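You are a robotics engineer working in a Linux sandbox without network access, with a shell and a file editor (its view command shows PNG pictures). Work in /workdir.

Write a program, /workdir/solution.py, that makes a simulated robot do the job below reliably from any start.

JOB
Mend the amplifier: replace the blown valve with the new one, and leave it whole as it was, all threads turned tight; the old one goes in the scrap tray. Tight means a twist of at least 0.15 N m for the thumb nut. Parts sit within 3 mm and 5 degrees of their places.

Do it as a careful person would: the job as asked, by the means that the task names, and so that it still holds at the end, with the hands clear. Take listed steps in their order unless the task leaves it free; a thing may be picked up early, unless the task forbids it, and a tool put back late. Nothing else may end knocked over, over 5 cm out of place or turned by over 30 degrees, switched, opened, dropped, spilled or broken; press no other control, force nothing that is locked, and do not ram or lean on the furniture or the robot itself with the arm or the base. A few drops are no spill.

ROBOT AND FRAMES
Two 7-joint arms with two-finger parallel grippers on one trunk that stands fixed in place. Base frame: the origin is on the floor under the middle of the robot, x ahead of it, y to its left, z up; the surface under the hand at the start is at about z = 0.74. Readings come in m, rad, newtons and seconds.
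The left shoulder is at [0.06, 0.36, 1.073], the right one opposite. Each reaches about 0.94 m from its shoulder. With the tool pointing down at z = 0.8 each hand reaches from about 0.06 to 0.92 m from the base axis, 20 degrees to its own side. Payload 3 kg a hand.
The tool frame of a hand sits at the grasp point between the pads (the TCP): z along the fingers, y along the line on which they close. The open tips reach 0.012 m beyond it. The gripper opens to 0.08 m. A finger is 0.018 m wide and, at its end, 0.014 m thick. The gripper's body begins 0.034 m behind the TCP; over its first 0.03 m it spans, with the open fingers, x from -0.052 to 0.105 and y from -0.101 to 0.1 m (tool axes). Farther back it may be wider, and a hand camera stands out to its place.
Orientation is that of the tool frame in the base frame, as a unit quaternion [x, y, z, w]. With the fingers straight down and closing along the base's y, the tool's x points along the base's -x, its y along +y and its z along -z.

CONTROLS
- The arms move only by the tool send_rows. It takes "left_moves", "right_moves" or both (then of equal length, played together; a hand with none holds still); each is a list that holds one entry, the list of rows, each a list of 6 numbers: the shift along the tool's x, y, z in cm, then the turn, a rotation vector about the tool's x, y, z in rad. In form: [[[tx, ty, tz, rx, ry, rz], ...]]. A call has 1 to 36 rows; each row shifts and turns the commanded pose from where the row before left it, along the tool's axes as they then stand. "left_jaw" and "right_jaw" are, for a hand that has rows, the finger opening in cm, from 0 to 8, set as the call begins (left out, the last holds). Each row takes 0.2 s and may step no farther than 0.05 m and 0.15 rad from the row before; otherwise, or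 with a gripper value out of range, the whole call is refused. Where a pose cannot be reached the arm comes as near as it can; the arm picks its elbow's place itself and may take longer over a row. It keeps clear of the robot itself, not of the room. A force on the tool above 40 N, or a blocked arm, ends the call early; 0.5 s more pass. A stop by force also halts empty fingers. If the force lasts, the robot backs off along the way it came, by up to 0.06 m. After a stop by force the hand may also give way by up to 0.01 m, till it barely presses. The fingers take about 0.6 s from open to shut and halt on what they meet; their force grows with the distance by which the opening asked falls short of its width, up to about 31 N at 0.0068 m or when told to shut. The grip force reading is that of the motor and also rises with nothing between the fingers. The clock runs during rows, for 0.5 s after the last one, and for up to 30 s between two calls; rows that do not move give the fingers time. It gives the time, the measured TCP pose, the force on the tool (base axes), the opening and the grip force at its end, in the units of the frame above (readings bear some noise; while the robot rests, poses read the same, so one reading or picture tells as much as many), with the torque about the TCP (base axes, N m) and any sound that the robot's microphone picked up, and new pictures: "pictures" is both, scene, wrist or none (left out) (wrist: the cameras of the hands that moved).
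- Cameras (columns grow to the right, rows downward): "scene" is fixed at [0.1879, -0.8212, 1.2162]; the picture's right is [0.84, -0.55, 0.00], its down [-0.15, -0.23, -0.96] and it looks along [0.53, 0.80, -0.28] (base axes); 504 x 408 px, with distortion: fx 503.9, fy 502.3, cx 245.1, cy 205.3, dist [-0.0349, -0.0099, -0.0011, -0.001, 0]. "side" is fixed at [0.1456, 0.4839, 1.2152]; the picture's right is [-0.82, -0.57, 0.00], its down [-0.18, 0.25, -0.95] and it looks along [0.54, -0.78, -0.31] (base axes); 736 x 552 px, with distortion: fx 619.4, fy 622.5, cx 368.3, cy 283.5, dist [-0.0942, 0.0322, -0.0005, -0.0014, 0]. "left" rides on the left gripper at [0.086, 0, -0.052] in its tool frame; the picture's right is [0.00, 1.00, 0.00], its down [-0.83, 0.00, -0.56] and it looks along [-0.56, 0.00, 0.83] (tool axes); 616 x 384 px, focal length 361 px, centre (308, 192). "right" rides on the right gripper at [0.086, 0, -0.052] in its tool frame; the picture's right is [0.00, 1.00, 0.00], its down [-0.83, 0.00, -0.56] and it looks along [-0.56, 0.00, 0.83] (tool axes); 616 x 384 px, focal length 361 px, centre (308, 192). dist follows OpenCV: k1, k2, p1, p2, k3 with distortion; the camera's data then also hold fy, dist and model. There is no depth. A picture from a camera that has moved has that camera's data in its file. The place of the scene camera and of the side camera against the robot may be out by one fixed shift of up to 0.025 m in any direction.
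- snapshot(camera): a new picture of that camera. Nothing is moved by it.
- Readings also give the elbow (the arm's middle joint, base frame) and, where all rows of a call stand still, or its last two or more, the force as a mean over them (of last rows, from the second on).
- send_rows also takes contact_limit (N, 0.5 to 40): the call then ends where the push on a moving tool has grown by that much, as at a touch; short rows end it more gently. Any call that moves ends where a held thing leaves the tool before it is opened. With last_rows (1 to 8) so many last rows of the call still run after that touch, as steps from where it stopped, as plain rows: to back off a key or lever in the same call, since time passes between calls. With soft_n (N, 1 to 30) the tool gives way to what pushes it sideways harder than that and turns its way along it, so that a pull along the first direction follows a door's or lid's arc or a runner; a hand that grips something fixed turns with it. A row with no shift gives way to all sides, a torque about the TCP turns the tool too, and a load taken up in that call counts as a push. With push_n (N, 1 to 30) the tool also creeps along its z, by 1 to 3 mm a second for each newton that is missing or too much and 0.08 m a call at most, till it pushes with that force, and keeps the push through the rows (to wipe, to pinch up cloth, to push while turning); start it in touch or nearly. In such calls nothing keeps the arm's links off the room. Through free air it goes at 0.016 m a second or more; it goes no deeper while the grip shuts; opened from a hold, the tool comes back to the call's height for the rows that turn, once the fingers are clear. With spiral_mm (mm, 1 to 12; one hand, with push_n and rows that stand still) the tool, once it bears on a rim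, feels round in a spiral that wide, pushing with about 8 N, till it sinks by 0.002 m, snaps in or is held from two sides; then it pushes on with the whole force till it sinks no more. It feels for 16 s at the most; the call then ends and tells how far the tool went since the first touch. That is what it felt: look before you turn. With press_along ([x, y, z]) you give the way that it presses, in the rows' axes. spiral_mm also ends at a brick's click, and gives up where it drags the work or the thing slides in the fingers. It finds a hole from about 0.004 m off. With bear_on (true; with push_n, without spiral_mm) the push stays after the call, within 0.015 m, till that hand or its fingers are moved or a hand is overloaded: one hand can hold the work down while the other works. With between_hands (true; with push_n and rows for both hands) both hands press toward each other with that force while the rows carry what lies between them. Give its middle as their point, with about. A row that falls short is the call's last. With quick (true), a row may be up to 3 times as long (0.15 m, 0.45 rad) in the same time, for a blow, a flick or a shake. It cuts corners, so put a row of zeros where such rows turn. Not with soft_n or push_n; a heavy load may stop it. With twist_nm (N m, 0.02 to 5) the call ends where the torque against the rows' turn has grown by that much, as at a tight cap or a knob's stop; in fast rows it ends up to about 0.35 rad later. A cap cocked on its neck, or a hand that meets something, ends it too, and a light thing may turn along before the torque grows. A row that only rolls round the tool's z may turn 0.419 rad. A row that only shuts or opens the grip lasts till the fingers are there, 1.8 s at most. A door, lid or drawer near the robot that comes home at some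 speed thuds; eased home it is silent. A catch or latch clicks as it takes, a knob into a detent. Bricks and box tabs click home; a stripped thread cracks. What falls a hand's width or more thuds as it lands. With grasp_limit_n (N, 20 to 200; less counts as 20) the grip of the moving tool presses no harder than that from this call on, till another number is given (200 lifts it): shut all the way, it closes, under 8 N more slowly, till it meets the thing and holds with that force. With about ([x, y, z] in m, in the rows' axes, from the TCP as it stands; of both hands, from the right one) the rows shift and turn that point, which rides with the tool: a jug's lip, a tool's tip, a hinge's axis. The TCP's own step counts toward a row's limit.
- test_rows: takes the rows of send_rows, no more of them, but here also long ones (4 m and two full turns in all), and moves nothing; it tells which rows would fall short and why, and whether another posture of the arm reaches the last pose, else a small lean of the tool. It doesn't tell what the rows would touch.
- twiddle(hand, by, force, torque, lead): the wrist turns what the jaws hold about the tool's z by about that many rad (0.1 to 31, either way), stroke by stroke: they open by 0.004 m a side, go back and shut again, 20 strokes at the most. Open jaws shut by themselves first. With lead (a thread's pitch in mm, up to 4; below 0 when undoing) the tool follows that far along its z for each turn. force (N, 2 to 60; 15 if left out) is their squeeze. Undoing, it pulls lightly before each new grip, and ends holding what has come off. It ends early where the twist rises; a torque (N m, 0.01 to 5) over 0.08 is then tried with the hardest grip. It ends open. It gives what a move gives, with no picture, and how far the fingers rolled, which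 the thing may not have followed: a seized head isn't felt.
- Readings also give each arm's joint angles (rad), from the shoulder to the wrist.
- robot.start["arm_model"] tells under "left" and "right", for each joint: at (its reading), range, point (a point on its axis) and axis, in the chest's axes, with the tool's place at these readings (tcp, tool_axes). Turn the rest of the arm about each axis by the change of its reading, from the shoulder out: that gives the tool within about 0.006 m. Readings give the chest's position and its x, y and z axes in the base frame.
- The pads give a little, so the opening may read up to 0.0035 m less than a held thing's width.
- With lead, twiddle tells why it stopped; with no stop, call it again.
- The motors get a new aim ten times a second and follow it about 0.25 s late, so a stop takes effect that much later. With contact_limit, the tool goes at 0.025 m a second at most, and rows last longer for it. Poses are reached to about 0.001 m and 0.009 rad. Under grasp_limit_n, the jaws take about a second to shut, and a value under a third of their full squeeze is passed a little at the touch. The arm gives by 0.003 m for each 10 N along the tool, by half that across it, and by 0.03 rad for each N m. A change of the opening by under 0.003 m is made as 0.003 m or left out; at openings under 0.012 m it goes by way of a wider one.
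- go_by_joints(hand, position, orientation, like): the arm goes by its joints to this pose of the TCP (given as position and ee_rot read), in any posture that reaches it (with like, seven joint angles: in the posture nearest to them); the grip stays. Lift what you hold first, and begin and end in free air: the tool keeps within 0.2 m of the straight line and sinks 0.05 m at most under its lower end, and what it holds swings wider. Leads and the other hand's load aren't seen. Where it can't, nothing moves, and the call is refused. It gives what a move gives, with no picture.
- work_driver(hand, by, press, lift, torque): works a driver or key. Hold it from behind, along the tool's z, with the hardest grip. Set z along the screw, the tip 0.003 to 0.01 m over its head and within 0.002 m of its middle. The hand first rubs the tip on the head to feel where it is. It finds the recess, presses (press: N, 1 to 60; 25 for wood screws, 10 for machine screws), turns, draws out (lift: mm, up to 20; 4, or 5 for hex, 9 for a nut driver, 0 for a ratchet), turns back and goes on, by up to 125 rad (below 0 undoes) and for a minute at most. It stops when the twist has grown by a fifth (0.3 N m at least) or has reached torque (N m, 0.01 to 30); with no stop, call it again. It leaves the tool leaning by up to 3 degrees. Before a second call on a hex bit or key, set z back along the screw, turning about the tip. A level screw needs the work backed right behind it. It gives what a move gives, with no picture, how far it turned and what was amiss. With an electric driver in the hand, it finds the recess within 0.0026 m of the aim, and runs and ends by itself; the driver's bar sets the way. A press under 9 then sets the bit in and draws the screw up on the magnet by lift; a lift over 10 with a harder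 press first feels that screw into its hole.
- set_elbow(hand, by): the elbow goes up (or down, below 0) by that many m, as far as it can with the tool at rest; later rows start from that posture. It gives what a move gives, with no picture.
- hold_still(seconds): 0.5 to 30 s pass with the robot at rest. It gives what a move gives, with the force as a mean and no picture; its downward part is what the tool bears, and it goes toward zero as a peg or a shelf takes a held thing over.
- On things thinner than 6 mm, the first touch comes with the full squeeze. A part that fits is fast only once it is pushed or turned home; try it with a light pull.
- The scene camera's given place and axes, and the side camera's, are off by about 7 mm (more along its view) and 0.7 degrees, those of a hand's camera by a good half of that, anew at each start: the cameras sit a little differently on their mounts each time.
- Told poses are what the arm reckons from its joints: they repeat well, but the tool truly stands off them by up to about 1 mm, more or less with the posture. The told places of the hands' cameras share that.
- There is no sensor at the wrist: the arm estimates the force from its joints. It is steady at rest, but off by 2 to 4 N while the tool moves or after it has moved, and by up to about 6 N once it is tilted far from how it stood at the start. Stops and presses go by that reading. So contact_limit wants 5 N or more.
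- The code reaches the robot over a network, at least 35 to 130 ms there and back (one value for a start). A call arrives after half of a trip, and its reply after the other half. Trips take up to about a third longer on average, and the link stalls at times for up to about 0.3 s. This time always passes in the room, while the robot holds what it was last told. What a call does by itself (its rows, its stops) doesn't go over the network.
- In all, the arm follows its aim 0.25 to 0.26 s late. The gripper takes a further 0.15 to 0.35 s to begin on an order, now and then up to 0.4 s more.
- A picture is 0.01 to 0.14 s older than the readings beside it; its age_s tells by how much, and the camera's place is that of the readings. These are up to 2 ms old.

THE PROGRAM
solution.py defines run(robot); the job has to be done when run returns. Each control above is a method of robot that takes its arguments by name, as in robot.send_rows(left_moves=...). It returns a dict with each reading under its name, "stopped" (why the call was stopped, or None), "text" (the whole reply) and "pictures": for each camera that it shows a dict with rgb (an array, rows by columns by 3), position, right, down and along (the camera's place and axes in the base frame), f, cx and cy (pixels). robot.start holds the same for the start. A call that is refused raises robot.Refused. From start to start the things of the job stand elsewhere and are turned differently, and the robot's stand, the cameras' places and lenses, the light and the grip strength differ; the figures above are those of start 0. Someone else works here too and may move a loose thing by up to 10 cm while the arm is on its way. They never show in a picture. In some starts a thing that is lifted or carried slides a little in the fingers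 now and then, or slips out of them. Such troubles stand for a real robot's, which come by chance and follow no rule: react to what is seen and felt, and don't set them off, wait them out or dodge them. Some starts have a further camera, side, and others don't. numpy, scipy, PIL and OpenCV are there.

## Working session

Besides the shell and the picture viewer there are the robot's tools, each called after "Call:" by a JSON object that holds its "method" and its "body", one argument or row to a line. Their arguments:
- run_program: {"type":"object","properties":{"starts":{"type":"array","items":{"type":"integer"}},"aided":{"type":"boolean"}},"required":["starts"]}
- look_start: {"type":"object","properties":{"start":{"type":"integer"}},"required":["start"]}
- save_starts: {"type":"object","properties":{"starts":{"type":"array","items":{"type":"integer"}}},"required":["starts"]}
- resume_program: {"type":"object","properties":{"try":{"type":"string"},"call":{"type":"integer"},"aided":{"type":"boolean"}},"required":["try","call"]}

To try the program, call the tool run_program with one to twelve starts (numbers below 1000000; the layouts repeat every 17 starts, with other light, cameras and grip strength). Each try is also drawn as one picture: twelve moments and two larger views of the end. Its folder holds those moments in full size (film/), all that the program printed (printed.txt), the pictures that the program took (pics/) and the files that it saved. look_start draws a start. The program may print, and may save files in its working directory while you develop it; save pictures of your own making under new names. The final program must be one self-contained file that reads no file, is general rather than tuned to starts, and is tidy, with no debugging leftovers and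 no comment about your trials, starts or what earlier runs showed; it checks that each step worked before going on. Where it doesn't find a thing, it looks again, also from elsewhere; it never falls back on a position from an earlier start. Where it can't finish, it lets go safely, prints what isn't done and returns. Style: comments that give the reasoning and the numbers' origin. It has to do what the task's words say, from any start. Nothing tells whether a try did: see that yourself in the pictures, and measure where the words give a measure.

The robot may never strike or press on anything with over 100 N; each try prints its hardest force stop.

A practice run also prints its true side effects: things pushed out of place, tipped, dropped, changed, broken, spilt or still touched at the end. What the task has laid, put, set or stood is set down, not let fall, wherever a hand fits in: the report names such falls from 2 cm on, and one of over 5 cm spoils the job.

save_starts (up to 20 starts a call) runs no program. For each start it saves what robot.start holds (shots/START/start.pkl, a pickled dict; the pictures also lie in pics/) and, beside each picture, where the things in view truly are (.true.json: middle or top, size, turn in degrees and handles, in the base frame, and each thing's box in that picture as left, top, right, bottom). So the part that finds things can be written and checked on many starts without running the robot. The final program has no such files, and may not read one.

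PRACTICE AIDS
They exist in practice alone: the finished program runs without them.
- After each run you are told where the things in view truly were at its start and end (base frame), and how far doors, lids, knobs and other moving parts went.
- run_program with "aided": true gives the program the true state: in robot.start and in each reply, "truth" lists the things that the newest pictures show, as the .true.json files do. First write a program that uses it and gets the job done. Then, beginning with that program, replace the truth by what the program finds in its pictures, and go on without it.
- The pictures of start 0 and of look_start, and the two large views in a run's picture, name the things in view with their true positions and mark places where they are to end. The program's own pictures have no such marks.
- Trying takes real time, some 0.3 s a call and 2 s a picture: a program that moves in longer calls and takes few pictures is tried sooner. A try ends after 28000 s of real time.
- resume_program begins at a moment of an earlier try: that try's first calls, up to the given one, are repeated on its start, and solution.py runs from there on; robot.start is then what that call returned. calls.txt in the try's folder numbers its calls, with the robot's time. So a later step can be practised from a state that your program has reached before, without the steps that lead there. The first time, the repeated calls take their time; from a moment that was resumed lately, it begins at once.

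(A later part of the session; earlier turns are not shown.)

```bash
            return ((view.project(frame.nudged(x @ basis)(local(points))) - pixels) * normal).sum(1)

        error = miss(x)
        J = np.stack([(miss(x + 1e-3 * d) - error) * 1e3 for d in np.eye(len(x))], 1)
        for _ in range(4):
            w = weight / (1 + (error / (0.3 * reach)) ** 2)
            step = -np.linalg.solve(J.T * w @ J + np.eye(len(x)), J.T * w @ error + x)
            x, error = x + step, error + J @ step
    pose = frame.nudged(x @ basis) @ local
    pose.support = (weight * (abs(error) < 1.2)).sum() / max(seen.sum(), 0.5 * len(points))
    return pose


def search(view, face, centre, radius, count=4):
    """Poses of a face whose thing stands at centre's height within radius of it, the best first.

    The picture is redrawn as seen from straight above at the face's height, where the face has
    its true size and shape from whatever side the camera looks.
    """
    n = round((radius + face.radius) / face.cell) + 3
    axis = np.arange(-n, n + 1) * face.cell
    X, Y = np.meshgrid(axis + centre[0], axis + centre[1], indexing="ij")
    pixels = view.project(np.stack([X, Y, np.full_like(X, centre[2] + face.height)], -1))
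    seen = cv2.erode(view.sample(view.usable, pixels), np.ones((3, 3)))
    top = cv2.GaussianBlur(view.sample(view.rgb, pixels), (0, 0), 0.8)
    gx, gy = cv2.Sobel(top, -1, 0, 1) / 4, cv2.Sobel(top, -1, 1, 0) / 4
    xx, yy, xy = (gx * gx).sum(2), (gy * gy).sum(2), (gx * gy).sum(2)
    weight = seen / (xx + yy + 14 ** 2)  # all edges well over 14 grey levels count alike
    maps = view.sample(face.colour(view), pixels) * seen, (xx - yy) * weight, 2 * xy * weight
    best, yaws = np.zeros((2, *seen.shape))
    for yaw in np.arange(0, face.period, 1.5 * face.cell / face.radius) if face.period else [0]:
        colour, cos, sin = (cv2.filter2D(m, -1, k, borderType=cv2.BORDER_CONSTANT)
                            for m, k in zip(maps, face.kernels(yaw)))
        score = colour * (cos + sin)
        yaws[score > best] = yaw
        best = np.maximum(best, score)
    best[np.hypot(X - centre[0], Y - centre[1]) > radius] = 0
    found = []
    for _ in range(count):
        i = np.unravel_index(best.argmax(), best.shape)
        if best[i] < 0.25:
            break
        pose = fit(view, face.edges, Pose((X[i], Y[i], centre[2]), rz(yaws[i])),
                   (0.01, 0.01, 0, 0, 0, 0.1 * bool(face.period)))
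        pose.score = best[i]
        if pose.support > 0.5:
            found.append(pose)
        best[np.hypot(X - X[i], Y - Y[i]) < face.radius] = 0
    return found


def dome_light(view, valve):
    """The middling brightness of a valve's top; a mirror's few highlights do not count."""
    spots = np.vstack([circle(d) for d in (0.006, 0.012, 0.018)])
    return float(np.median(view.sample(view.light, view.project(valve(DOME) + spots @ view.camera.R.T[:2]))))


def upright_valve(view, guess):
    return fit(view, valve_edges, guess, (0.005, 0.005, 0, 0, 0, 0), reaches=(8, 5, 3, 2))


def search_spare(view, centre, radius):
    """Holders in which a valve with a dark top stands."""
    found = []
    for holder in search(view, HOLDER, at(centre, BENCH), radius, count=8):
        valve = upright_valve(view, holder.level(SPARE_FOOT))
        wood = np.median(view.sample(view.light, view.project(holder(HOLDER.points * [0.85, 0.85, 1]))))
        if valve.support > 0.5 and apart(valve.p, holder.p) < 0.008 and dome_light(view, valve) < 0.7 * wood:
            valve.score = holder.score * valve.support
            found.append(valve)
    return sorted(found, key=lambda pose: -pose.score)


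def mark_yaw(view, valve):
    """The valve's yaw by the white stripe on its base (0: stripe towards -x), or None."""
    eye = view.camera.p - valve.p
    a = math.atan2(eye[1], eye[0]) + np.radians(np.arange(-75, 76))
    rings = [valve.p + np.stack([BASE_R * np.cos(a), BASE_R * np.sin(a), 0 * a + z], 1) for z in (0.019, 0.023, 0.027, 0.031)]
    # The stripe, 14 degrees wide, runs up the whole base, which a glint does not.
    light = np.min(view.sample(view.light, view.project(np.array(rings))), 0)
    flank = np.maximum(light[:-30], light[30:])
    i = int(np.argmax((light[15:-15] + 5) / (flank + 5)))
    if light[i + 15] + 5 < 1.4 * (flank[i] + 5):
        return None
    weight = np.maximum(light[i:i + 31] - (light[i + 15] + flank[i]) / 2, 0)
    return wrap(float(weight @ a[i:i + 31] / weight.sum()) + PI)


def bare_bench(view, X, Y):
    """Which cells of the bench's plane lie in a wide, even, bright stretch with nothing on it."""
    image = cv2.GaussianBlur(view.rgb, (0, 0), 1.5)
    logs, grey = np.log(image + 25), image.mean(2)
    slope = np.sqrt((cv2.Sobel(logs, -1, 1, 0) ** 2 + cv2.Sobel(logs, -1, 0, 1) ** 2).max(2)) / 8
    even = (slope < 0.022) & (grey > 0.5 * np.percentile(grey, 80))  # the floor is far darker
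    even = cv2.erode(even * view.usable, np.ones((3, 3)))
    cells = view.sample(even, view.project(np.stack([X, Y, np.full_like(X, BENCH)], -1))) > 0.99
    cells = cv2.morphologyEx(cells.astype(np.uint8), cv2.MORPH_OPEN, np.ones((5, 5), np.uint8))
    _, labels, stats, _ = cv2.connectedComponentsWithStats(cells, connectivity=4)
    wide = stats[:, cv2.CC_STAT_AREA] * (X[1, 0] - X[0, 0]) ** 2 > 0.04  # more than any thing's top
    return wide[labels] & (labels > 0)


# ---------------------------------------------------------------------------- moving

class Hand:
    """One arm: straight moves to absolute poses, moves till touch, and its camera."""

    def __init__(self, robot, readings, name):
        self.robot, self.readings, self.name = robot, readings, name
        self.side = 1 if name == "left" else -1
        self.shoulder = (0.06, 0.36 * self.side)
        self.rest = tool((0.3, 0.62 * self.side, 1.15), 0)
        self.aim = self.pose  # rows count from the commanded pose, so it is kept track of
        self.mount = np.zeros(6)  # the camera's error on its mount
        self.amp = None  # the amplifier's frame as this arm reckons it
        self.load = None

    def read(self, key):
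        return self.readings[f"{self.name}_{key}"]

    @property
    def pose(self):
        return Pose(self.read("position"), Rotation.from_quat(self.read("ee_rot")).as_matrix())

    def call(self, control, **arguments):
        reply = getattr(self.robot, control)(**arguments)
        self.readings.update(reply)
        return reply

    def look(self):
        return View(self.call("snapshot", camera=self.name)["pictures"][self.name], self.mount)

    def distance(self, p):
        return apart(p, self.shoulder)

    def easy_yaw(self, p):
        """The tool's yaw at which the last joint stands about in its middle."""
        return math.atan2(p[1] - self.shoulder[1], p[0] - self.shoulder[0]) - self.side

    def send(self, rows, jaw=None, free=False, **options):
        """Play rows; free says that nothing is touched, so the measured pose tells the aim."""
        if jaw is not None:
            options[f"{self.name}_jaw"] = 100 * jaw
        for first in range(0, len(rows), 36):
            batch, start = np.array(rows[first:first + 36], float), self.aim
            for row in batch:
                self.aim = self.aim.nudged(row * [0.01, 0.01, 0.01, 1, 1, 1])
            reply = self.call("send_rows", **{f"{self.name}_moves": [batch.tolist()]}, **options)
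            pose, way = self.pose, self.aim.p - start.p
            if "row's line" in (reply["stopped"] or "") and way @ way > 1e-12:
                self.aim = Pose(start.p + way * (way @ (pose.p - start.p)) / (way @ way), self.aim.R)
            elif reply["stopped"] or "push_n" in options:
                self.aim = pose
            elif free:  # small differences are mostly the joints' friction, large ones a row that fell short
                shift, twist = self.aim.inv()(pose.p), self.aim.turn_to(pose)
                self.aim = self.aim.nudged(np.r_[shift * (1 if np.linalg.norm(shift) > 0.003 else 0.4),
                                                 twist * (1 if np.linalg.norm(twist) > 0.025 else 0.4)])
            if self.load and self.read("opening") < self.load.width - 0.005:
                part, self.load = self.load, None
                raise Slipped(f"the {part.name} slipped out of the fingers")
            if reply["stopped"]:
                break
        return reply

    @staticmethod
    def line(start, goal, step):
        twist, way = start.turn_to(goal), goal.p - start.p
        n = max(1, math.ceil(max(np.linalg.norm(way) / step, np.linalg.norm(twist) / 0.145)))
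        return [np.r_[100 * way @ start.R @ turn(twist * i / n) / n, twist / n] for i in range(n)]

    @staticmethod
    def rolls(angle):
        n = math.ceil(abs(angle) / 0.41)
        return [[0, 0, 0, 0, 0, angle / n] for _ in range(n)]

    def routes(self, goal, step):
        """Ways to a pose; an upright tool may turn either way round, the wrist's easier way first."""
        start, change = self.aim, wrap(goal.yaw - self.aim.yaw)
        if abs(change) < 0.3 or max(start.tilt, goal.tilt) > 0.3:
            yield self.line(start, goal, step)
        if max(start.tilt, goal.tilt) > 0.3:
            return
        swing = self.easy_yaw(goal.p) - self.easy_yaw(start.p)
        wrist = self.read("joint angles")[6] - WRIST_MIDDLE
        most = min(2.5, 0.14 * np.linalg.norm(goal.p - start.p) / step)
        for angle in sorted(change + 2 * PI * np.arange(-1, 2), key=lambda a: abs(wrist + self.side * (a - swing)))[:2]:
            rest = angle - np.clip(angle, -most, most)
            yield self.rolls(-rest) + self.line(start @ Pose(R=rz(-rest)), goal, step)
            yield self.line(start, goal @ Pose(R=rz(rest)), step) + self.rolls(-rest)

    def in_reach(self, rows):
        rows = np.array(rows[:36], float).tolist()
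        return "every row is in reach" in self.robot.test_rows(**{f"{self.name}_moves": [rows]})["text"]

    def move(self, goal, step=0.045, jaw=None, exact=False):
        """Go through free air and make sure of arriving; exact takes out the last half millimetre."""
        routes = list(itertools.islice(self.routes(goal, step), 5))
        rows = next((r for r in routes if len(r) < 3 or self.in_reach(r)), routes[0])
        stopped = self.send(rows, jaw, free=True)["stopped"]
        for _ in range(3):
            off, askew = np.linalg.norm(goal.p - self.pose.p), np.linalg.norm(self.pose.turn_to(goal))
            if stopped or off < (0.0005 if exact else 0.003) and askew < (0.005 if exact else 0.03):
                break
            if exact:
                self.aim = self.pose
            stopped = self.send(next(self.routes(goal, step)), free=True)["stopped"]
        if stopped or np.linalg.norm(goal.p - self.pose.p) > 0.004 or np.linalg.norm(self.pose.turn_to(goal)) > 0.05:
            raise Trouble(f"the {self.name} hand did not get to {goal.p.round(3)}: {stopped or 'out of reach'}")

    def travel(self, goal, jaw=None, exact=False):
        """Up, across over the tallest thing (the cage's handle, 0.2 m) with 2 cm to spare, and down."""
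        safe = BENCH + 0.22 + (self.load.hang if self.load else 0.012)
        if apart(goal.p, self.aim.p) > 0.02 or np.linalg.norm(self.aim.turn_to(goal)) > 0.2:
            if self.aim.p[2] < safe - 0.004:
                self.move(self.aim.level(safe), 0.03)
            self.move(goal.level(max(safe, goal.p[2])), jaw=jaw)
            if goal.p[2] >= safe and not exact:
                return
        self.move(goal, 0.025, jaw, exact)

    def lower(self, goal, beyond=0.0, step=0.002, limit=6):
        """Go down to a pose, or by beyond past it, till a touch; tells how far above it that ends.

        The force reading wanders by some 4 N in motion, so an early stop is tried once more.
        """
        for _ in range(2):
            stopped = self.send(self.line(self.aim, goal.raised(-beyond), step), contact_limit=limit)["stopped"]
            if not stopped or self.pose.p[2] - goal.p[2] < 0.003:
                break
            self.send(self.line(self.aim, self.aim.raised(0.002), step))
        return self.pose.p[2] - goal.p[2]

    def shift(self, height):
        return self.send(self.line(self.aim, self.aim.raised(height), 0.002))

    def push(self, force, seconds=2.0, **options):
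        return self.send([[0] * 6] * round(seconds / 0.2), push_n=force, **options)

    def grip(self, opening):
        self.send([[0] * 6], opening)
        return self.read("opening")

    def let_go(self, opening):
        self.load = None
        self.grip(opening)


# The gripper as boxes in the tool's frame: body, camera and plug, wrist, and the joint behind it.
GRIPPER = np.array([[(-0.028, -0.102, -0.10), (0.028, 0.102, -0.034)],
                    [(-0.052, -0.035, -0.11), (0.110, 0.035, -0.065)],
                    [(-0.050, -0.050, -0.20), (0.050, 0.050, -0.100)],
                    [(-0.110, -0.110, -0.27), (0.110, 0.110, -0.170)]])


def clearance(pose, opening, points):
    """How far the gripper, with its fingers this wide, stays from the points."""
    fingers = [(-0.01, -opening / 2 - 0.016, -0.034), (0.01, opening / 2 + 0.016, 0.012)]
    local = pose.inv()(points)
    gaps = [np.maximum(np.maximum(low - local, local - high), 0) for low, high in [*GRIPPER, np.array(fingers)]]
    return min(np.linalg.norm(gap, axis=1).min() for gap in gaps)


# ---------------------------------------------------------------------------- the job

class Part:
    """A thing of the job: how it looks, how it is gripped, and where it is."""

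    def __init__(self, name, face, solid, grip=0.0, width=0.0, yaws=(), edges=None):
        self.name, self.face, self.solid = name, face, solid
        self.grip, self.width, self.yaws = grip, width, yaws  # the TCP's height over the foot; yaws to grip at
        self.jaw = min(width + 0.02, 0.08)
        self.hang = max(grip, 0.012)
        self.edges = edges or face.edges
        self.pose = None  # where it stands
        self.seat = None  # where it belongs, in the amplifier's frame
        self.spot = None  # where it waits
        self.hand = None
        self.held = None  # its pose in the tool's frame


def nut(name):
    return Part(name, NUT, block(0.025, 0.025, 0.014), NUT.height, 0.024, np.arange(12) * PI / 6)


def valve(name):
    # The glass has flats 22.5 degrees apart; gripped across two of them it does not twist.
    return Part(name, None, block(0.03, 0.03, 0.092), 0.075, 0.0275, np.radians([45, -45, 90, -90, 135, -135]), valve_edges)


AMPLIFIER = np.vstack([block(0.16, 0.24, CHASSIS_TOP, (0.037, 0)), block(0.065, 0.18, 0.133, (0.077, 0)),
                       block(0.006, 0.006, 0.158), *(block(0.006, 0.006, 0.185, (0, y)) for y in (-STUD_Y, STUD_Y))])


class Job:
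    def __init__(self, robot):
        readings = dict(robot.start)
        self.hands = [Hand(robot, readings, name) for name in ("left", "right")]
        self.cage_nuts = [nut("right cage nut"), nut("left cage nut")]
        self.retainer_nut = nut("retainer's nut")
        self.cage = Part("cage", CAGE, np.vstack([block(0.066, 0.236, 0.125), block(0.014, 0.066, 0.149)]),
                         0.140, 0.014, (PI / 2, -PI / 2), held_cage_edges)
        self.retainer = Part("retainer", RETAINER, block(0.034, 0.132, 0.008), 0.007, 0.034, (PI / 2, -PI / 2))
        self.old, self.good, self.spare = valve("blown valve"), valve("good valve"), valve("new valve")
        self.tray = Part("scrap tray", TRAY, block(0.13, 0.11, 0.035))
        self.nuts = [*self.cage_nuts, self.retainer_nut]
        self.parts = [*self.nuts, self.cage, self.retainer, self.old, self.good, self.spare, self.tray]
        for part, y, z in ((self.cage_nuts[0], -STUD_Y, CAGE_TOP), (self.cage_nuts[1], STUD_Y, CAGE_TOP),
                           (self.cage, 0, CHASSIS_TOP), (self.retainer, 0, RETAINER_SEAT),
                           (self.retainer_nut, 0, RETAINER_SEAT + RETAINER.height),
                           (self.old, -SOCKET_Y, VALVE_SEAT), (self.good, SOCKET_Y, VALVE_SEAT)):
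            part.seat = Pose((0, y, z))
        self.amp = None
        self.X, self.Y = np.meshgrid(np.arange(0.2, 0.9, 0.005), np.arange(-0.7, 0.7, 0.005), indexing="ij")
        self.bare = np.zeros(self.X.shape, bool)

    # -- hands

    def use(self, hand):
        """One hand works at a time; the other waits out at its side."""
        for other in self.hands:
            if other is not hand and apart(other.pose.p, other.rest.p) > 0.02:
                other.travel(other.rest)
        return hand

    def hand_for(self, *places):
        """Of the hands whose camera has been measured, the one that has to stretch least."""
        ready = [hand for hand in self.hands if hand.amp]
        return self.use(min(ready, key=lambda hand: max(hand.distance(p) for p in places)))

    def obstacles(self, *but):
        return np.vstack([self.amp(AMPLIFIER)] + [p.pose(p.solid) for p in self.parts if p.pose and p not in but])

    def grip_yaw(self, hand, part, *poses):
        """The yaw against the part that keeps the gripper clear at these poses, and the wrist at ease."""
        points = self.obstacles(part, *self.beneath(part))

        def merit(yaw):
            grips = [pose @ tool((0, 0, part.grip), yaw) for pose in poses]
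            gap = min(clearance(grip, part.jaw, points) for grip in grips)
            strain = max(abs(wrap(grip.yaw - hand.easy_yaw(grip.p))) for grip in grips)
            return min(gap, 0.012) - 0.001 * strain - 0.01 * (strain > 2.6)

        return max(part.yaws, key=merit)

    def beneath(self, part):
        return [self.cage, self.retainer] if part in self.nuts and part.pose.p[2] > BENCH + 0.1 else []

    # -- finding

    def survey(self):
        """Find the amplifier by its two cage nuts, the tray, the spare, and bare bench."""
        for hand in self.hands:
            hand.travel(hand.rest)
        best = {}
        for round_ in (((0.58, 0.17), (0.34, 0.2)), ((0.48, 0.0), (0.66, 0.3)), ((0.45, 0.45), (0.68, 0.1))):
            for hand in self.hands:
                for x, y in round_:
                    self.use(hand).travel(tool((x, y * hand.side, 1.17), 0), jaw=0.08)
                    view = hand.look()
                    self.bare |= bare_bench(view, self.X, self.Y)
                    middle = (x + 0.15, y * hand.side)
                    for key, found in (("amp", self.search_amp(view, middle, 0.35)),
                                       ("tray", [t for t in search(view, TRAY, at(middle, BENCH), 0.35) if t.score > 0.55]),
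                                       ("spare", search_spare(view, middle, 0.35))):
                        if found and (key not in best or found[0].score > best[key].score):
                            best[key] = found[0]
            if len(best) == 3:
                self.amp, self.tray.pose, self.spare.pose = best["amp"], best["tray"], best["spare"]
                return
        raise Trouble(f"found only {sorted(best)} of the amplifier, the tray and the spare")

    @staticmethod
    def amp_frame(a, b):
        """From the two cage nuts; the front is the side that faces the robot."""
        a, b = sorted((a, b), key=lambda p: p[1])
        return Pose(at((a + b) / 2, BENCH), rz(math.atan2(a[0] - b[0], b[1] - a[1])))

    def search_amp(self, view, centre, radius):
        found = []
        for a, b in itertools.combinations(search(view, NUT, at(centre, BENCH + CAGE_TOP), radius, count=8), 2):
            amp = self.amp_frame(a.p, b.p)
            plate = amp(np.c_[outline(0.03, 0.15), np.full(180, CAGE_TOP)])
            amp.score = a.score + b.score
            if abs(apart(a.p, b.p) - 2 * STUD_Y) < 0.012 and view.sample(dark_grey(view), view.project(plate)).mean() > 0.4:
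                found.append(amp)
        return sorted(found, key=lambda pose: -pose.score)

    def calibrate(self, hand):
        """Measure how the camera sits on the hand, and with that where the studs are.

        The camera is some 4 mm and 0.4 degrees off its told place, a nut's hole forgives 1 mm.
        Seen with the hand rolled to all sides, a nut stays put only with the true mounting.
        """
        top = BENCH + CAGE_TOP + NUT.height
        tops = np.array([at(self.amp(part.seat.p), top) for part in self.cage_nuts])
        yaw, middle, sightings = self.amp.yaw, tops.mean(0), []

        def sight(pose):
            hand.travel(pose, jaw=0.08)
            view = hand.look()
            for i, p in enumerate(tops):
                for found in search(view, NUT, p - NUT.height * UP, 0.02, count=1):
                    if found.support > 0.7:
                        sightings.append((view, i, view.project(found(NUT.height * UP))))

        def misses(x):
            out = [x[:3] / 0.004, x[3:6] / 0.006]
            for view, i, pixel in sightings:
                view.camera = view.told.nudged(x[:6])
                out.append((view.project(at(x[6 + 2 * i:], top)) - pixel) / 0.5)
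            return np.concatenate(out)

        def solve():
            x = least_squares(misses, np.r_[hand.mount, tops[:, :2].ravel()], x_scale=0.001, loss="soft_l1").x
            hand.mount, tops[:, :2] = x[:6], x[6:].reshape(2, 2)
            return np.median(abs(misses(x)[6:])) * 0.5

        self.use(hand)
        for swing, distance in ((0, 0.26), (0.8, 0.26), (-0.8, 0.26), (0, 0.18)):
            sight(watching(middle, yaw + swing, distance))
        if len(sightings) < 4:
            raise Trouble("the cage's nuts are not where they were seen")
        solve()
        for p in tops.copy():
            if hand.distance(p) < REACH:
                for swing in (-2.1, -0.7, 0.7, 2.1):
                    sight(tool(p + 0.045 * UP, hand.easy_yaw(p) + swing))
        if solve() > 1 or abs(apart(*tops) - 2 * STUD_Y) > 0.003:
            raise Trouble(f"the {hand.name} camera's pictures of the nuts do not agree")
        hand.amp = self.amp = self.amp_frame(*tops)

    def plan_spots(self):
        """A place on bare bench for each part that comes off, within its hand's reach."""
        for part in (self.cage, self.retainer, *self.nuts):
            part.spot = self.free_spot(part)

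    def free_spot(self, part):
        X, Y, hand = self.X, self.Y, part.hand
        room = cv2.distanceTransform(self.bare.astype(np.uint8), cv2.DIST_L2, 5) * 0.005
        for other in self.parts:
            spot = other.spot if other is not part else None
            if spot:
                # The gripper's body, 0.1 m to each side, passes over low things but not over the cage.
                keep = 0.1 if self.cage in (other, part) else 0.015
                for p in spot(other.solid[other.solid[:, 2] == 0]):
                    room = np.minimum(room, np.hypot(X - p[0], Y - p[1]) - keep)
        stretch = np.hypot(X - hand.shoulder[0], Y - hand.shoulder[1])
        best = -np.inf, None
        for yaw in self.amp.yaw + (np.arange(-2, 3) * PI / 4 if part.face.period else np.zeros(1)):
            foot = np.round(Pose(R=rz(yaw))(part.solid)[:, :2] / 0.005).astype(int) + 30
            kernel = np.zeros((61, 61), np.uint8)
            kernel[tuple(foot.T)] = 1
            margin = cv2.erode(room.astype(np.float32), kernel, borderValue=0)
            merit = np.minimum(margin, 0.035) - 0.03 * np.hypot(X - self.amp.p[0], Y - self.amp.p[1]) - 0.002 * abs(yaw)
            merit[(margin < 0.008) | (stretch > REACH - 0.03) | (stretch < 0.3)] = -np.inf
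            i = np.unravel_index(merit.argmax(), merit.shape)
            if merit[i] > best[0]:
                best = merit[i], Pose((X[i], Y[i], BENCH), rz(yaw))
        if best[1] is None:
            raise Trouble(f"there is no room for the {part.name}")
        return best[1]

    def sight(self, view, part, radius):
        """The part's pose in a picture, within radius of where it was, or None."""
        was = part.pose
        if part is self.spare:
            found = [Pose(pose.p, was.R) for pose in search_spare(view, was.p, radius)]
        else:
            found = search(view, part.face, was.p, radius)
            if part in self.nuts:
                found = [f for f in found if all(n is part or apart(f.p, n.pose.p) > 0.015 for n in self.nuts if n.pose)]
            if part.face.period:  # a half turn looks the same
                found = [f.turned(wrap(f.yaw - was.yaw, PI) + was.yaw - f.yaw) for f in found]
        return found[0] if found else None

    def locate(self, hand, part, yaw):
        """Look where the part was; failing that from higher up, and then from other sides."""
        top = part.pose(part.solid.max(0) * UP)
        for swing, distance, radius in ((0, 0.24, 0.04), (0, 0.38, 0.16), (1.2, 0.38, 0.2), (-1.2, 0.38, 0.2), (0, 0.45, 0.3)):
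            try:
                hand.travel(watching(top, yaw + swing, distance), jaw=None if hand.load else 0.08)
            except Slipped:
                raise
            except Trouble:
                continue
            found = self.sight(hand.look(), part, radius)
            if found:
                part.pose = found
                return
        raise Trouble(f"the {part.name} is not to be found")

    # -- taking and putting

    def close_on(self, hand, part, yaw):
        """From just above the part: go down, shut the fingers, and tell whether they hold it."""
        grip = part.pose @ tool((0, 0, part.grip), yaw)
        hand.move(grip.level(hand.aim.p[2]), jaw=part.jaw, exact=True)
        if hand.lower(grip, step=0.008, limit=8) < 0.003 and abs(hand.grip(0) - part.width) < 0.003:
            self.take_hold(hand, part)
            return True
        hand.grip(part.jaw)
        hand.move(hand.aim.raised(0.05), 0.015)
        return False

    def take_hold(self, hand, part):
        """Note how the part sits in the fingers while it still stands upright."""
        view = hand.look()
        view.usable[:] = 1
        # The pads have drawn it to their middle and squared it; only its place along them is open.
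        local = hand.pose.inv() @ part.pose
        local.p[1] = 0
        pose = fit(view, part.edges, hand.pose, (0.003, 0.001, 0, 0, 0, 0.02), local, (12, 6, 3, 2))
        part.held = hand.pose.inv() @ pose
        part.first_held, part.first_seen = part.held, self.seen_in_hand(view, hand, part)
        hand.load, part.pose = part, None

    @staticmethod
    def seen_in_hand(view, hand, part, starts=((0, 0, 0),)):
        view.usable[:] = 1
        fits = [fit(view, part.edges, hand.pose.nudged(np.array([x, 0, z, 0, pitch, 0])),
                    (0.003, 0.0005, 0.003, 0.01, 0.08, 0.01), part.held, (6, 3, 2)) for x, z, pitch in starts]
        best = max(fits, key=lambda pose: pose.support)
        pose = hand.pose.inv() @ best
        pose.support = best.support
        return pose

    def check_hold(self, hand, part):
        """Look whether the part has slid since it was taken; the model's own errors cancel out."""
        view = hand.look()
        seen = self.seen_in_hand(view, hand, part)
        if seen.support < 0.85 * part.first_seen.support:
            steps = np.arange(-2, 3)
            seen = self.seen_in_hand(view, hand, part, list(itertools.product(0.003 * steps, 0.003 * steps, 0.1 * steps)))
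        part.held = seen @ part.first_seen.inv() @ part.first_held

    def fetch(self, hand, part, goal):
        """Pick a part up from wherever it stands, in a grip that also suits its goal."""
        for _ in range(5):
            yaw = self.grip_yaw(hand, part, part.pose, goal)
            self.locate(hand, part, part.pose.yaw + yaw)
            if part is self.spare:
                self.read_mark(hand, part)
            yaw = self.grip_yaw(hand, part, part.pose, goal)
            above = part.solid[:, 2].max() + 0.04
            hand.travel(part.pose @ tool((0, 0, above), yaw), jaw=part.jaw)
            found = self.sight(hand.look(), part, 0.012)
            if found:  # or else it has been moved meanwhile
                part.pose = found
                if self.close_on(hand, part, yaw):
                    hand.move(hand.aim.raised(0.025), 0.008)
                    return
        raise Trouble(f"could not pick up the {part.name}")

    def set_down(self, hand, part):
        """Stand the held part on its spot."""
        for _ in range(3):
            spot = part.spot
            if not part.face.period:
                part.pose = spot
                yaw = self.grip_yaw(hand, part, spot)
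                part.pose = None
                spot = spot.turned(yaw - (spot @ part.held.inv()).yaw + spot.yaw)
            elif abs(wrap((spot @ part.held.inv()).yaw - hand.easy_yaw(spot.p))) > 2.4:
                spot = spot.turned(PI)
            hand.travel((spot @ part.held.inv()).raised(0.03))
            self.check_hold(hand, part)
            goal = spot @ part.held.inv()
            hand.move(goal.raised(0.015), 0.01)
            if hand.lower(goal, 0.008) < 0.006:
                self.release(hand, part, spot)
                return
            hand.move(hand.aim.raised(0.03), 0.01)  # something lies there
            self.bare &= np.hypot(self.X - spot.p[0], self.Y - spot.p[1]) > 0.04
            part.spot = self.free_spot(part)
        raise Trouble(f"could not set the {part.name} down")

    @staticmethod
    def release(hand, part, pose):
        hand.let_go(part.jaw)
        part.pose = pose
        hand.move(hand.aim.raised(0.045), 0.015)

    def bring_over_seat(self, hand, part, height):
        """Hold the part this high over its seat; gives the tool's pose with the part seated."""
        seat = hand.amp @ part.seat
        if part in self.nuts:
            seat = seat.turned(hand.easy_yaw(seat.p) - (seat @ part.held.inv()).yaw)
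        hand.travel((seat @ part.held.inv()).raised(max(height + 0.01, part.clear)))
        self.check_hold(hand, part)
        goal = seat @ part.held.inv()
        if part.clear > height + 0.01:
            hand.move(goal.raised(part.clear))
            hand.lower(goal.raised(height + 0.004), step=0.01, limit=8)
            self.check_hold(hand, part)
            goal = seat @ part.held.inv()
        hand.move(goal.raised(height), 0.01, exact=True)
        return goal

    # -- threads

    @staticmethod
    def stroke(hand, part, axis, z, way):
        """One turn of the wrist on a nut whose top is at z, doing it up (way 1) or undoing it (-1)."""
        hand.let_go(0.037)
        hand.send(hand.line(hand.aim, tool(at(axis, z), hand.aim.yaw), 0.005), free=True)
        # The left arm's last joint counts the other way round.
        wind = -hand.side * (WRIST_MIDDLE - hand.read("joint angles")[6]) - way * STROKE / 2
        hand.send(hand.rolls(wind) or [[0] * 6], free=True)
        if abs(hand.grip(0) - part.width) > 0.003:
            raise Slipped(f"the {part.name} is not between the fingers")

    @staticmethod
    def twist(hand, way, follow=True):
        half = hand.rolls(way * STROKE / 2)
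        travel = way * STROKE / (2 * PI) * PITCH * follow
        if hand.send(half + [[0, 0, 100 * travel, 0, 0, 0]] + half)["stopped"]:
            raise Trouble("the hand met something while it turned a nut")
        return travel

    @staticmethod
    def comes_away(hand):
        """Pull by 3 mm, which is 10 N on a nut that its thread holds."""
        z = hand.pose.p[2]
        hand.shift(0.003)
        if hand.pose.p[2] - z < 0.0013:
            hand.shift(-0.003)
            return False
        hand.shift(0.002)
        if hand.pose.p[2] - z > 0.003:
            return True
        hand.shift(-0.005)
        return False

    def undo_nut(self, part):
        hand = self.use(part.hand)
        seat = hand.amp @ part.seat
        hand.travel(tool(seat((0, 0, NUT.height + 0.045)), hand.easy_yaw(seat.p)), jaw=0.044, exact=True)
        found = self.sight(hand.look(), part, 0.01)
        if not found:
            raise Trouble(f"the {part.name} is not on its stud")
        z = seat.p[2] + NUT.height
        if hand.lower(tool(at(seat.p, z), hand.aim.yaw), step=0.008, limit=8) > 0.003:
            raise Trouble(f"the fingers do not get round the {part.name}")
        for count in range(16):
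            self.stroke(hand, part, seat.p, z, -1)
            z = min(z - self.twist(hand, -1), seat.p[2] + NUT.height + THREAD + 0.0005)
            if count * STROKE > 0.6 * THREAD / PITCH * 2 * PI and self.comes_away(hand):
                part.pose = Pose(at(seat.p, hand.pose.p[2] - NUT.height))
                self.take_hold(hand, part)
                hand.move(hand.aim.raised(0.02), 0.008)
                self.set_down(hand, part)
                return
        raise Trouble(f"the {part.name} does not come off")

    def do_up_nut(self, part):
        hand = self.use(part.hand)
        seat = hand.amp @ part.seat
        self.fetch(hand, part, part.pose)
        for _ in range(4):
            goal = self.bring_over_seat(hand, part, 0.014)
            high = hand.lower(goal.raised(THREAD), 0.003, step=0.001)
            if high > 0.002:  # it stands on the stud's tip
                hand.push(6, spiral_mm=3)
                high = hand.pose.p[2] - goal.p[2] - THREAD
            if abs(high) < 0.002:
                break
            hand.move(hand.aim.raised(0.012), 0.005)
        else:
            raise Trouble(f"the {part.name} does not go onto its stud")
        low = seat.p[2] + NUT.height
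        z, caught = low + THREAD, False
        part.pose = seat
        for _ in range(4):
            self.stroke(hand, part, seat.p, z, 1)
            hand.shift(-0.0015)  # some 5 N, to make the thread catch
            travel = self.twist(hand, 1)
            hand.shift(0.0015)
            caught = not self.comes_away(hand)
            if caught:
                z -= travel
                break
            hand.shift(-0.005)
        if not caught:
            raise Trouble(f"the thread of the {part.name} does not catch")
        # The rest of the thread and one stroke more: on the seated nut the pads slide at about
        # 0.23 N m, so that stroke leaves it tight and cannot strip it.
        for _ in range(math.ceil(THREAD / PITCH * 2 * PI / STROKE)):
            self.stroke(hand, part, seat.p, z, 1)
            z = max(z - self.twist(hand, 1, z > low + 0.0005), low)
        for _ in range(4):
            hand.let_go(0.037)
            hand.move(tool(at(seat.p, low), hand.easy_yaw(seat.p)))
            reply = hand.call("twiddle", hand=hand.name, by=2, force=15, torque=0.2, lead=1000 * PITCH)
            hand.aim = hand.pose
            if "twist" in (reply["stopped"] or ""):
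                self.release(hand, part, seat)
                return
            self.stroke(hand, part, seat.p, low, 1)
            self.twist(hand, 1, False)
        self.release(hand, part, seat)
        raise Trouble(f"the {part.name} does not get tight")

    # -- cage and retainer

    def lift_off(self, part):
        hand = self.use(part.hand)
        part.pose = hand.amp @ part.seat
        yaw = self.grip_yaw(hand, part, part.pose)
        for _ in range(3):
            hand.travel(part.pose @ tool((0, 0, part.solid[:, 2].max() + 0.04), yaw), jaw=part.jaw)
            if self.close_on(hand, part, yaw):
                hand.move(hand.aim.raised(0.02), 0.004)
                hand.move(hand.aim.raised(part.clear - 0.02), 0.02)
                self.set_down(hand, part)
                return
        raise Trouble(f"could not take hold of the {part.name}")

    def put_back(self, part):
        hand = self.use(part.hand)
        self.fetch(hand, part, hand.amp @ part.seat)
        for _ in range(4):
            goal = self.bring_over_seat(hand, part, 0.014)
            high = hand.lower(goal, 0.005)
            if high > 0.003:  # it rests on the tip of a stud
                hand.push(6, spiral_mm=3)
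                high = hand.lower(Pose(at(hand.aim.p, goal.p[2]), hand.aim.R), 0.005)
            if high < 0.003:
                self.release(hand, part, hand.amp @ part.seat)
                return
            hand.move(hand.aim.raised(0.015), 0.005)
        raise Trouble(f"the {part.name} does not go down onto its seat")

    # -- valves

    def pick_blown(self):
        """The leaflet says that the valve with the white top is the blown one."""
        hand = self.hand_for(self.amp.p)
        for swing in (0, 0.5, -0.5):
            hand.travel(watching(hand.amp((0, 0, VALVE_SEAT + DOME[2])), hand.amp.yaw + swing, 0.2), jaw=0.08)
            view = hand.look()
            light = [dome_light(view, hand.amp @ part.seat) for part in (self.old, self.good)]
            if max(light) > 1.6 * min(light):
                if light[1] > light[0]:
                    self.old.seat, self.good.seat = self.good.seat, self.old.seat
                self.old.pose, self.good.pose = hand.amp @ self.old.seat, hand.amp @ self.good.seat
                self.spare.seat = self.old.seat
                return
        raise Trouble("neither valve has a whiter top than the other")

    def pull_valve(self, hand, part, height):
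        part.pose = Pose((hand.amp @ part.seat).p, part.pose.R)
        yaw = self.grip_yaw(hand, part, part.pose)
        for _ in range(3):
            hand.travel(part.pose @ tool((0, 0, 0.125), yaw), jaw=part.jaw)
            if self.close_on(hand, part, yaw):
                z = hand.pose.p[2]
                hand.send(hand.line(hand.aim, hand.aim.raised(0.014), 0.002))
                if hand.pose.p[2] - z > 0.008:
                    hand.move(hand.aim.level(z + height), 0.008)
                    return
                self.release(hand, part, hand.amp @ part.seat)
        raise Trouble(f"the {part.name} does not come out")

    def laying_poses(self, hand):
        """Tool poses that have the old valve aslant with its foot on the tray's floor, the best first.

        The gripper is too thick to lay it flat. At 58 degrees its body still clears the rim, and
        the valve's middle is only 15 mm above where it will lie.
        """
        part, tray, points = self.old, self.tray.pose, self.obstacles(self.tray)
        outward = hand.easy_yaw(tray.p) + hand.side
        poses = []
        for lean, end, swing in itertools.product(np.radians([58, 45]), (0, PI), np.radians([0, 15, -15, 30, -30, 45, -45])):
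            way = tray.yaw + end + swing
            pose = tool((0, 0, 0), way + PI, lean)
            middle = tray((0, 0, 0.004 + 0.032 * math.cos(lean) + BASE_R * math.sin(lean))) + rz(way) @ [0.006, 0, 0]
            pose.p = middle - pose(part.held((0, 0, 0.046)))
            merit = (min(clearance(pose, part.jaw, points), 0.025) + 0.03 * lean
                     - 0.004 * abs(swing) - 0.008 * abs(wrap(way - outward)))
            poses.append((merit, pose))
        return [pose for _, pose in sorted(poses, key=lambda x: -x[0])]

    def scrap_old(self):
        hand = self.hand_for(self.amp(self.old.seat.p), self.tray.pose.p)
        self.locate(hand, self.tray, 0)
        self.pull_valve(hand, self.old, 0.04)
        self.check_hold(hand, self.old)
        self.locate(hand, self.tray, self.laying_poses(hand)[0].yaw)
        for pose in self.laying_poses(hand)[:8]:
            upright = tool(at(pose.p, BENCH + 0.3), pose.yaw)
            hand.travel(upright)
            if hand.in_reach(hand.line(hand.aim, pose.raised(0.14), 0.045) + hand.line(pose.raised(0.14), pose, 0.045)):
                break
        else:
            raise Trouble("the hand cannot lean over the tray")
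        hand.move(pose.raised(0.14))
        hand.look()
        hand.lower(pose.raised(0.015), step=0.01, limit=8)
        high = hand.lower(pose, 0.01)
        if high > 0.008:
            raise Trouble("the blown valve does not get down to the tray's floor")
        hand.let_go(self.old.jaw)
        hand.move(hand.aim.raised(0.14), 0.025)
        hand.move(upright)
        self.locate(hand, self.tray, hand.easy_yaw(self.tray.pose.p))

    def read_mark(self, hand, part):
        """Give the valve's pose the yaw of its mark, read at last from straight in front of it."""
        base = part.pose((0, 0, 0.025))
        yaws = [hand.amp.yaw + swing for swing in (0, 1.3, -1.3, 2.6, -2.6)]
        while yaws:
            yaw = yaws.pop(0)
            hand.travel(watching(base, yaw, 0.22), jaw=0.08)
            view = hand.look()
            pose = upright_valve(view, part.pose)
            mark = mark_yaw(view, pose) if pose.support > 0.4 else None
            if mark is not None and abs(wrap(mark - yaw)) < 0.35:
                part.pose = Pose(pose.p, rz(mark))
                return
            if mark is not None and len(yaws) < 5:
                yaws[:1] = [mark] + yaws[:1]
        raise Trouble(f"the mark of the {part.name} is not to be seen")

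    def plug_in(self, hand, part):
        for _ in range(4):
            goal = self.bring_over_seat(hand, part, 0.02)
            high = hand.lower(goal, 0.002)
            if high > 0.005:  # the spigot stands on the socket
                hand.push(8, spiral_mm=4)
                high = hand.pose.p[2] - goal.p[2]
            if high < 0.005:
                for force in (12, 18, 24, 30, 30):
                    if "snap" in hand.push(force)["text"]:
                        hand.push(1, 1.0)
                        self.release(hand, part, hand.amp @ part.seat)
                        return
            hand.move(hand.aim.level(goal.p[2] + 0.022), 0.004)
        raise Trouble("the new valve does not go home")

    def fit_spare(self):
        part = self.spare
        hand = self.hand_for(self.amp(part.seat.p), part.pose.p)
        self.fetch(hand, part, hand.amp @ part.seat)
        for _ in range(3):
            self.plug_in(hand, part)
            self.read_mark(hand, part)
            # The key lets it in up to 12 degrees askew; 5 are allowed.
            if abs(wrap(part.pose.yaw - hand.amp.yaw)) < math.radians(3):
                return
            self.pull_valve(hand, part, 0.02)
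        raise Trouble("the new valve's mark does not face the front")

    # -- all of it

    def prepare(self):
        self.survey()
        for hand in self.hands:
            if hand.distance(self.amp.p) < REACH + 0.01:
                self.calibrate(hand)
        ready = [hand for hand in self.hands if hand.amp]
        if not ready:
            raise Trouble("the amplifier is out of reach")
        for part in self.parts:
            if part.seat:
                part.pose = self.amp @ part.seat
                part.hand = next((hand for hand in ready if hand.distance(part.pose.p) < REACH), ready[-1])
            part.clear = 0.145 if part is self.cage else 0.025
        self.plan_spots()

    def steps(self):
        return [("find the parts", self.prepare),
                *((f"undo the {n.name}", lambda n=n: self.undo_nut(n)) for n in self.cage_nuts),
                ("lift off the cage", lambda: self.lift_off(self.cage)),
                ("undo the retainer's nut", lambda: self.undo_nut(self.retainer_nut)),
                ("lift off the retainer", lambda: self.lift_off(self.retainer)),
                ("tell which valve is blown", self.pick_blown),
                ("lay the blown valve in the tray", self.scrap_old),
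                ("fit the new valve", self.fit_spare),
                ("put the retainer back", lambda: self.put_back(self.retainer)),
                ("do up the retainer's nut", lambda: self.do_up_nut(self.retainer_nut)),
                ("put the cage back", lambda: self.put_back(self.cage)),
                *((f"do up the {n.name}", lambda n=n: self.do_up_nut(n)) for n in self.cage_nuts)]

    def stand_clear(self):
        for hand in self.hands:
            if not hand.load:
                hand.grip(0.05)
                hand.travel(hand.rest)


def run(robot):
    job = Job(robot)
    steps = job.steps()
    for i, (name, step) in enumerate(steps):
        try:
            step()
        except (Trouble, robot.Refused) as trouble:
            print(f"Stopped: {trouble}. Not done: {'; '.join(name for name, _ in steps[i:])}.")
            break
    else:
        print("The new valve is in, the old one in the tray, and the amplifier is closed and tight.")
    job.stand_clear()
E
cat > wrap.py <<'E'
"""dev only: logs calls, saves pictures and truth"""
import sys,pickle,traceback,inspect,time,math
import numpy as np, cv2
import main
class Proxy:
    def __init__(s,robot):
        s.r=robot; s.start=robot.start; s.Refused=robot.Refused; s.n=0; s.log=open('log.txt','w',buffering=1); s.job=None; s.truth=[]; s.t=0; s.calls=0
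    def where(s):
        out=[]; f=sys._getframe(2)
        while f:
            if f.f_code.co_filename.endswith('main.py') and f.f_code.co_name not in('call','send','run','<lambda>','<genexpr>'): out.append(f.f_code.co_name)
            f=f.f_back
        return '>'.join(out[::-1])
    def __getattr__(s,name):
        def f(**kw):
            rep=getattr(s.r,name)(**kw); s.calls+=1; w=s.where()
            if name=='test_rows':
                if 'every row' not in rep['text']: print(f'#{s.calls} REACH',w,rep['text'][:200],file=s.log)
                return rep
            s.t=rep.get('t',s.t)
            if name=='snapshot':
                cam=kw['camera']; p=dict(rep['pictures'][cam]); s.truth=rep.get('truth') or []
                p['png']=cv2.imencode('.png',p.pop('rgb'))[1]; p['truth']=s.truth; p['where']=w; p['t']=s.t; p['call']=s.calls
                if cam in('left','right'):
                    h=[h for h in s.job.hands if h.name==cam][0]
                    p.update(tcp=h.pose.p,R=h.pose.R,opening=h.read('opening'),hand=cam,mount=h.mount,load=h.load and h.load.name,held=h.load and (h.load.held.p,h.load.held.R),amp=h.amp and (h.amp.p,h.amp.R))
                fn=f"p{s.n:03d}_{cam}_{'-'.join(w.split('>')[:-1][-2:])}.pkl"; s.n+=1
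                pickle.dump(p,open(fn,'wb')); print(f'#{s.calls} t={s.t:.0f} PIC {fn}',file=s.log)
                return rep
            h=kw.get('hand') or ('left' if 'left_moves' in kw else 'right'); g=lambda k:rep.get(f'{h}_{k}')
            P=main.Pose(g('position'),main.Rotation.from_quat(g('ee_rot')).as_matrix())
            ex=' | '.join(l for l in rep['text'].split('\n') if not l.startswith(('left','right','chest','t:','stops so')))
            ex=ex.replace("the force on the tool changed by as much as was asked; the commanded pose now lies on the row's line, as far along as the tool got",'touch')
            o={k:v for k,v in kw.items() if not k.endswith('moves') and k!='hand'}
            print(f"#{s.calls} t={s.t:.0f} {h[0]} {w} {o or ''} p={g('position')} yaw={P.yaw:.3f} q7={g('joint angles')[6]:.2f} el={g('elbow')[2]:.2f} F={g('ft_force')} Tz={g('torque')[2]} o={g('opening')} g={g('finger_force')} {ex[:300]}",file=s.log)
            return rep
        return f
KIND={'nut':'thumb nut','cage':'valve cage','retainer':'valve retainer','blown valve':'blown valve','new valve':'valve','scrap tray':'scrap tray'}
def kind(part): return KIND['nut' if part.name.endswith('nut') else part.name]
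def compare(px,part,pose):
    hz={'thumb nut':.007,'valve cage':.0745,'valve retainer':.004,'valve':.046,'blown valve':.046,'scrap tray':.0175}[kind(part)]
    c=pose((0,0,hz)); T=[t for t in px.truth if t['name']==kind(part)]
    out=f'{part.name} at {c.round(4).tolist()} yaw {math.degrees(pose.yaw):.1f} tilt {math.degrees(pose.tilt):.1f}'
    if T:
        t=min(T,key=lambda t:np.linalg.norm(t['centre']-c)); out+=f" ERR {((c-t['centre'])*1e3).round(1).tolist()} yaw {main.wrap(math.degrees(pose.yaw)-t['yaw']-90,360):.1f} truetilt {t['tilt']}"
    return out
def attach(px):
    J=main.Job; say=lambda *a:print('   ',*a,file=px.log)
    def after(name,fn):
        if not hasattr(J,name): return
        raw=J.__dict__[name]; st=isinstance(raw,staticmethod); old=raw.__func__ if st else raw
        def new(*a,**k):
            r=old(*a,**k)
            try: fn(r,*(a if st else a[1:]),**k)
            except Exception: traceback.print_exc(file=px.log)
            return r
        setattr(J,name,staticmethod(new) if st else new)
    init=J.__init__
    def newinit(s,robot): px.job=s; init(s,robot)
    J.__init__=newinit
    after('sight',lambda r,view,part,*a,**k:say('SIGHT',compare(px,part,r) if r else f'{part.name} none; truth '+str([(t['centre'],t['tilt']) for t in px.truth if t['name']==kind(part)])))
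    def held(tag):
        def f(r,hand,part,*a,**k):
            d=part.held@part.first_held.inv()
            say(tag,compare(px,part,hand.pose@part.held),f'sup0 {part.first_seen.support:.2f} slid',(d.p*1e3).round(1).tolist(),np.degrees(main.Pose().turn_to(d)).round(1).tolist())
        return f
    after('take_hold',held('HOLD')); after('check_hold',held('CHECK'))
    after('read_mark',lambda r,hand,part:say('MARK',compare(px,part,part.pose)))
    after('calibrate',lambda r,hand:say('CAL',hand.name,(hand.mount*1e3).round(1).tolist(),hand.amp.p.round(4).tolist(),round(math.degrees(hand.amp.yaw),2),[t['centre'] for t in px.truth if t['name']=='valve cage']))
    after('free_spot',lambda r,part,*a:say('SPOT',part.name,part.hand.name,r.p.round(3).tolist(),round(r.yaw,2)))
    oldinit=main.Trouble.__init__
    def tinit(s,*a): oldinit(s,*a); say('TROUBLE',*a)
    main.Trouble.__init__=tinit
def run(robot):
    px=Proxy(robot); attach(px); t0=time.process_time()
    try: main.run(px)
    except Exception: traceback.print_exc(file=px.log); print(traceback.format_exc()[-300:])
    print(f'cpu {time.process_time()-t0:.0f}',file=px.log)
    try:
        for c in('scene',): px.snapshot(camera=c)
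    except Exception: pass
E
cat > solution.py <<'E'
import sys
sys.path.insert(0,'/workdir')
from wrap import run
E
cat > dev.py <<'E'
import pickle,glob,cv2,numpy as np
from main import *
import main
def load(f,mount=None):
    p=pickle.load(open(f,'rb'))
    if 'png' in p: p['rgb']=cv2.imdecode(p['png'],1)
    v=View(p,p.get('mount',np.zeros(6)) if mount is None else mount); v.truth=p.get('truth') or []; v.name=f; v.meta=p
    v.tool=Pose(p['tcp'],np.array(p['R'])) if 'R' in p and 'tcp' in p else None
    return v
def tr(v,name): return [t for t in v.truth if t['name']==name]
def crop(v,pose,edges,size=240,pad=12,text='',gamma=0.7):
    P,T=edges(pose.inv()(v.camera.p)); m=v.project(pose(P)); uv,n,w,seen=nearest_edges(v,pose(P),T@pose.R.T,2); e=((m-uv)*n).sum(1)
    ok=(m[:,0]>0)&(m[:,0]<616)&(m[:,1]>0)&(m[:,1]<384)
    if not ok.any(): return np.zeros((size,size,3),np.uint8)
    c=(m[ok].min(0)+m[ok].max(0))/2; r=(m[ok].max(0)-m[ok].min(0)).max()/2+pad; k=size/2/r
    M=np.array([[k,0,size/2-k*c[0]],[0,k,size/2-k*c[1]]])
    im=cv2.warpAffine((255*(v.rgb/255)**gamma).astype(np.uint8)[:,:,::-1],M,(size,size),flags=cv2.INTER_CUBIC).copy()
    for q,ww,ee in zip(m,w,e):
        cv2.circle(im,tuple(np.round(np.clip(M@[*q,1],-1e4,1e4)).astype(int)),1,(0,255,0) if ww>0.3 and abs(ee)<1.2 else (0,0,255),-1)
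    cv2.putText(im,text,(2,12),0,0.42,(255,255,0),1)
    return im
def grid(ims,cols,out='v/o.png'):
    ims=list(ims)
    while len(ims)%cols: ims.append(np.zeros_like(ims[0]))
    cv2.imwrite(out,np.vstack([np.hstack(ims[i:i+cols]) for i in range(0,len(ims),cols)]))
np.set_printoptions(precision=2,suppress=True,linewidth=200)
E
python3 - <<'E'
s=open('sheet.py').read()
s=s.replace("im=pickle.load(open(f,'rb'))['rgb'][:,:,::-1] if f.endswith('pkl') else cv2.imread(f)","p=pickle.load(open(f,'rb')) if f.endswith('pkl') else None\n        im=cv2.imread(f) if p is None else (p['rgb'] if 'rgb' in p else cv2.imdecode(p['png'],1))[:,:,::-1]")
open('sheet.py','w').write(s)
E
cat > t_sp.py <<'E'
from dev import *
import time
ims=[]
class R: start={f'{h}_{k}':v for h in('left','right') for k,v in(('position',[0,0,0]),('ee_rot',[0,1,0,0]))}
job=Job(R)
for s in range(1,13):
    out=f'{s}'; t0=time.time()
    T=[t for f in sorted(glob.glob(f'runs/012_start{s}/p00*_[lr]*.pkl')) for t in pickle.load(open(f,'rb'))['truth']]
    H=[t for t in T if t['name']=='valve holder'][0]; C=[t for t in T if t['name']=='valve cage'][0]
    for f in sorted(glob.glob(f'runs/012_start{s}/p*survey*.pkl')):
        v=load(f); m=v.tool.p+[.15,0,0]
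        out+=' |'+''.join(f" S{p.score:.2f}/{apart(p.p,H['centre'])*1e3:.0f}" for p in search_spare(v,m,0.35))+''.join(f" A{p.score:.2f}/{apart(p.p,C['centre'])*1e3:.0f}" for p in job.search_amp(v,m,0.35))
    for f in sorted(glob.glob(f'runs/012_start{s}/p*spare.pkl')):
        v=load(f); F=search_spare(v,H['centre'],0.03)
        if F:
            y=mark_yaw(v,F[0]); out+=f" || {F[0].support:.2f} {'-' if y is None else round(np.degrees(y)-90-H['yaw'],1)}"
            if s in(1,3,9,11): ims.append(crop(v,F[0],valve_edges,300))
        else: out+=' || none'
    print(out,f'{time.time()-t0:.0f}s')
grid(ims,6)
E
python3 t_sp.py
```

```text
/dev/vda        252G  1.9G   80G   3% /
1 | S0.50/5 | S0.39/7 A1.28/6 | S0.37/10 | || 0.51 - || 0.79 0.4 || none 3s
2 | S0.21/4 | S0.36/3 A1.24/2 | S0.27/6 | || none || 0.79 1.0 || 0.64 - 3s
3 | | S0.39/4 A0.82/7 | | S0.32/6 || none || 0.65 -1.7 || 0.56 - 3s
4 | | S0.23/6 A1.46/3 | | S0.35/2 || none || none || none 3s
5 | S0.38/5 | A1.40/7 | S0.44/5 | || 0.77 0.3 || 0.53 1.6 || none 3s
6 | S0.40/5 | S0.37/5 A1.30/6 | S0.44/5 | || none || 0.65 -1.9 || 0.65 - 3s
7 | | S0.42/3 A1.40/5 | | S0.34/3 || none || 0.79 0.3 || 0.77 - 3s
8 | | S0.39/2 A1.41/5 | | S0.35/3 || none || 0.55 -1.7 || none 3s
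9 | | S0.36/8 A1.30/7 | | S0.30/9 || none || none || none 3s
10 | A0.96/12 | S0.49/4 | | S0.40/5 A0.93/566 A0.88/535 || none || none || none 3s
11 | | S0.34/5 A1.36/9 | | S0.31/7 || none || 0.60 1.2 || 0.67 - 3s
12 | | | S0.40/6 A0.83/562 | || none || 0.68 -2.6 || 0.58 - 3s
```

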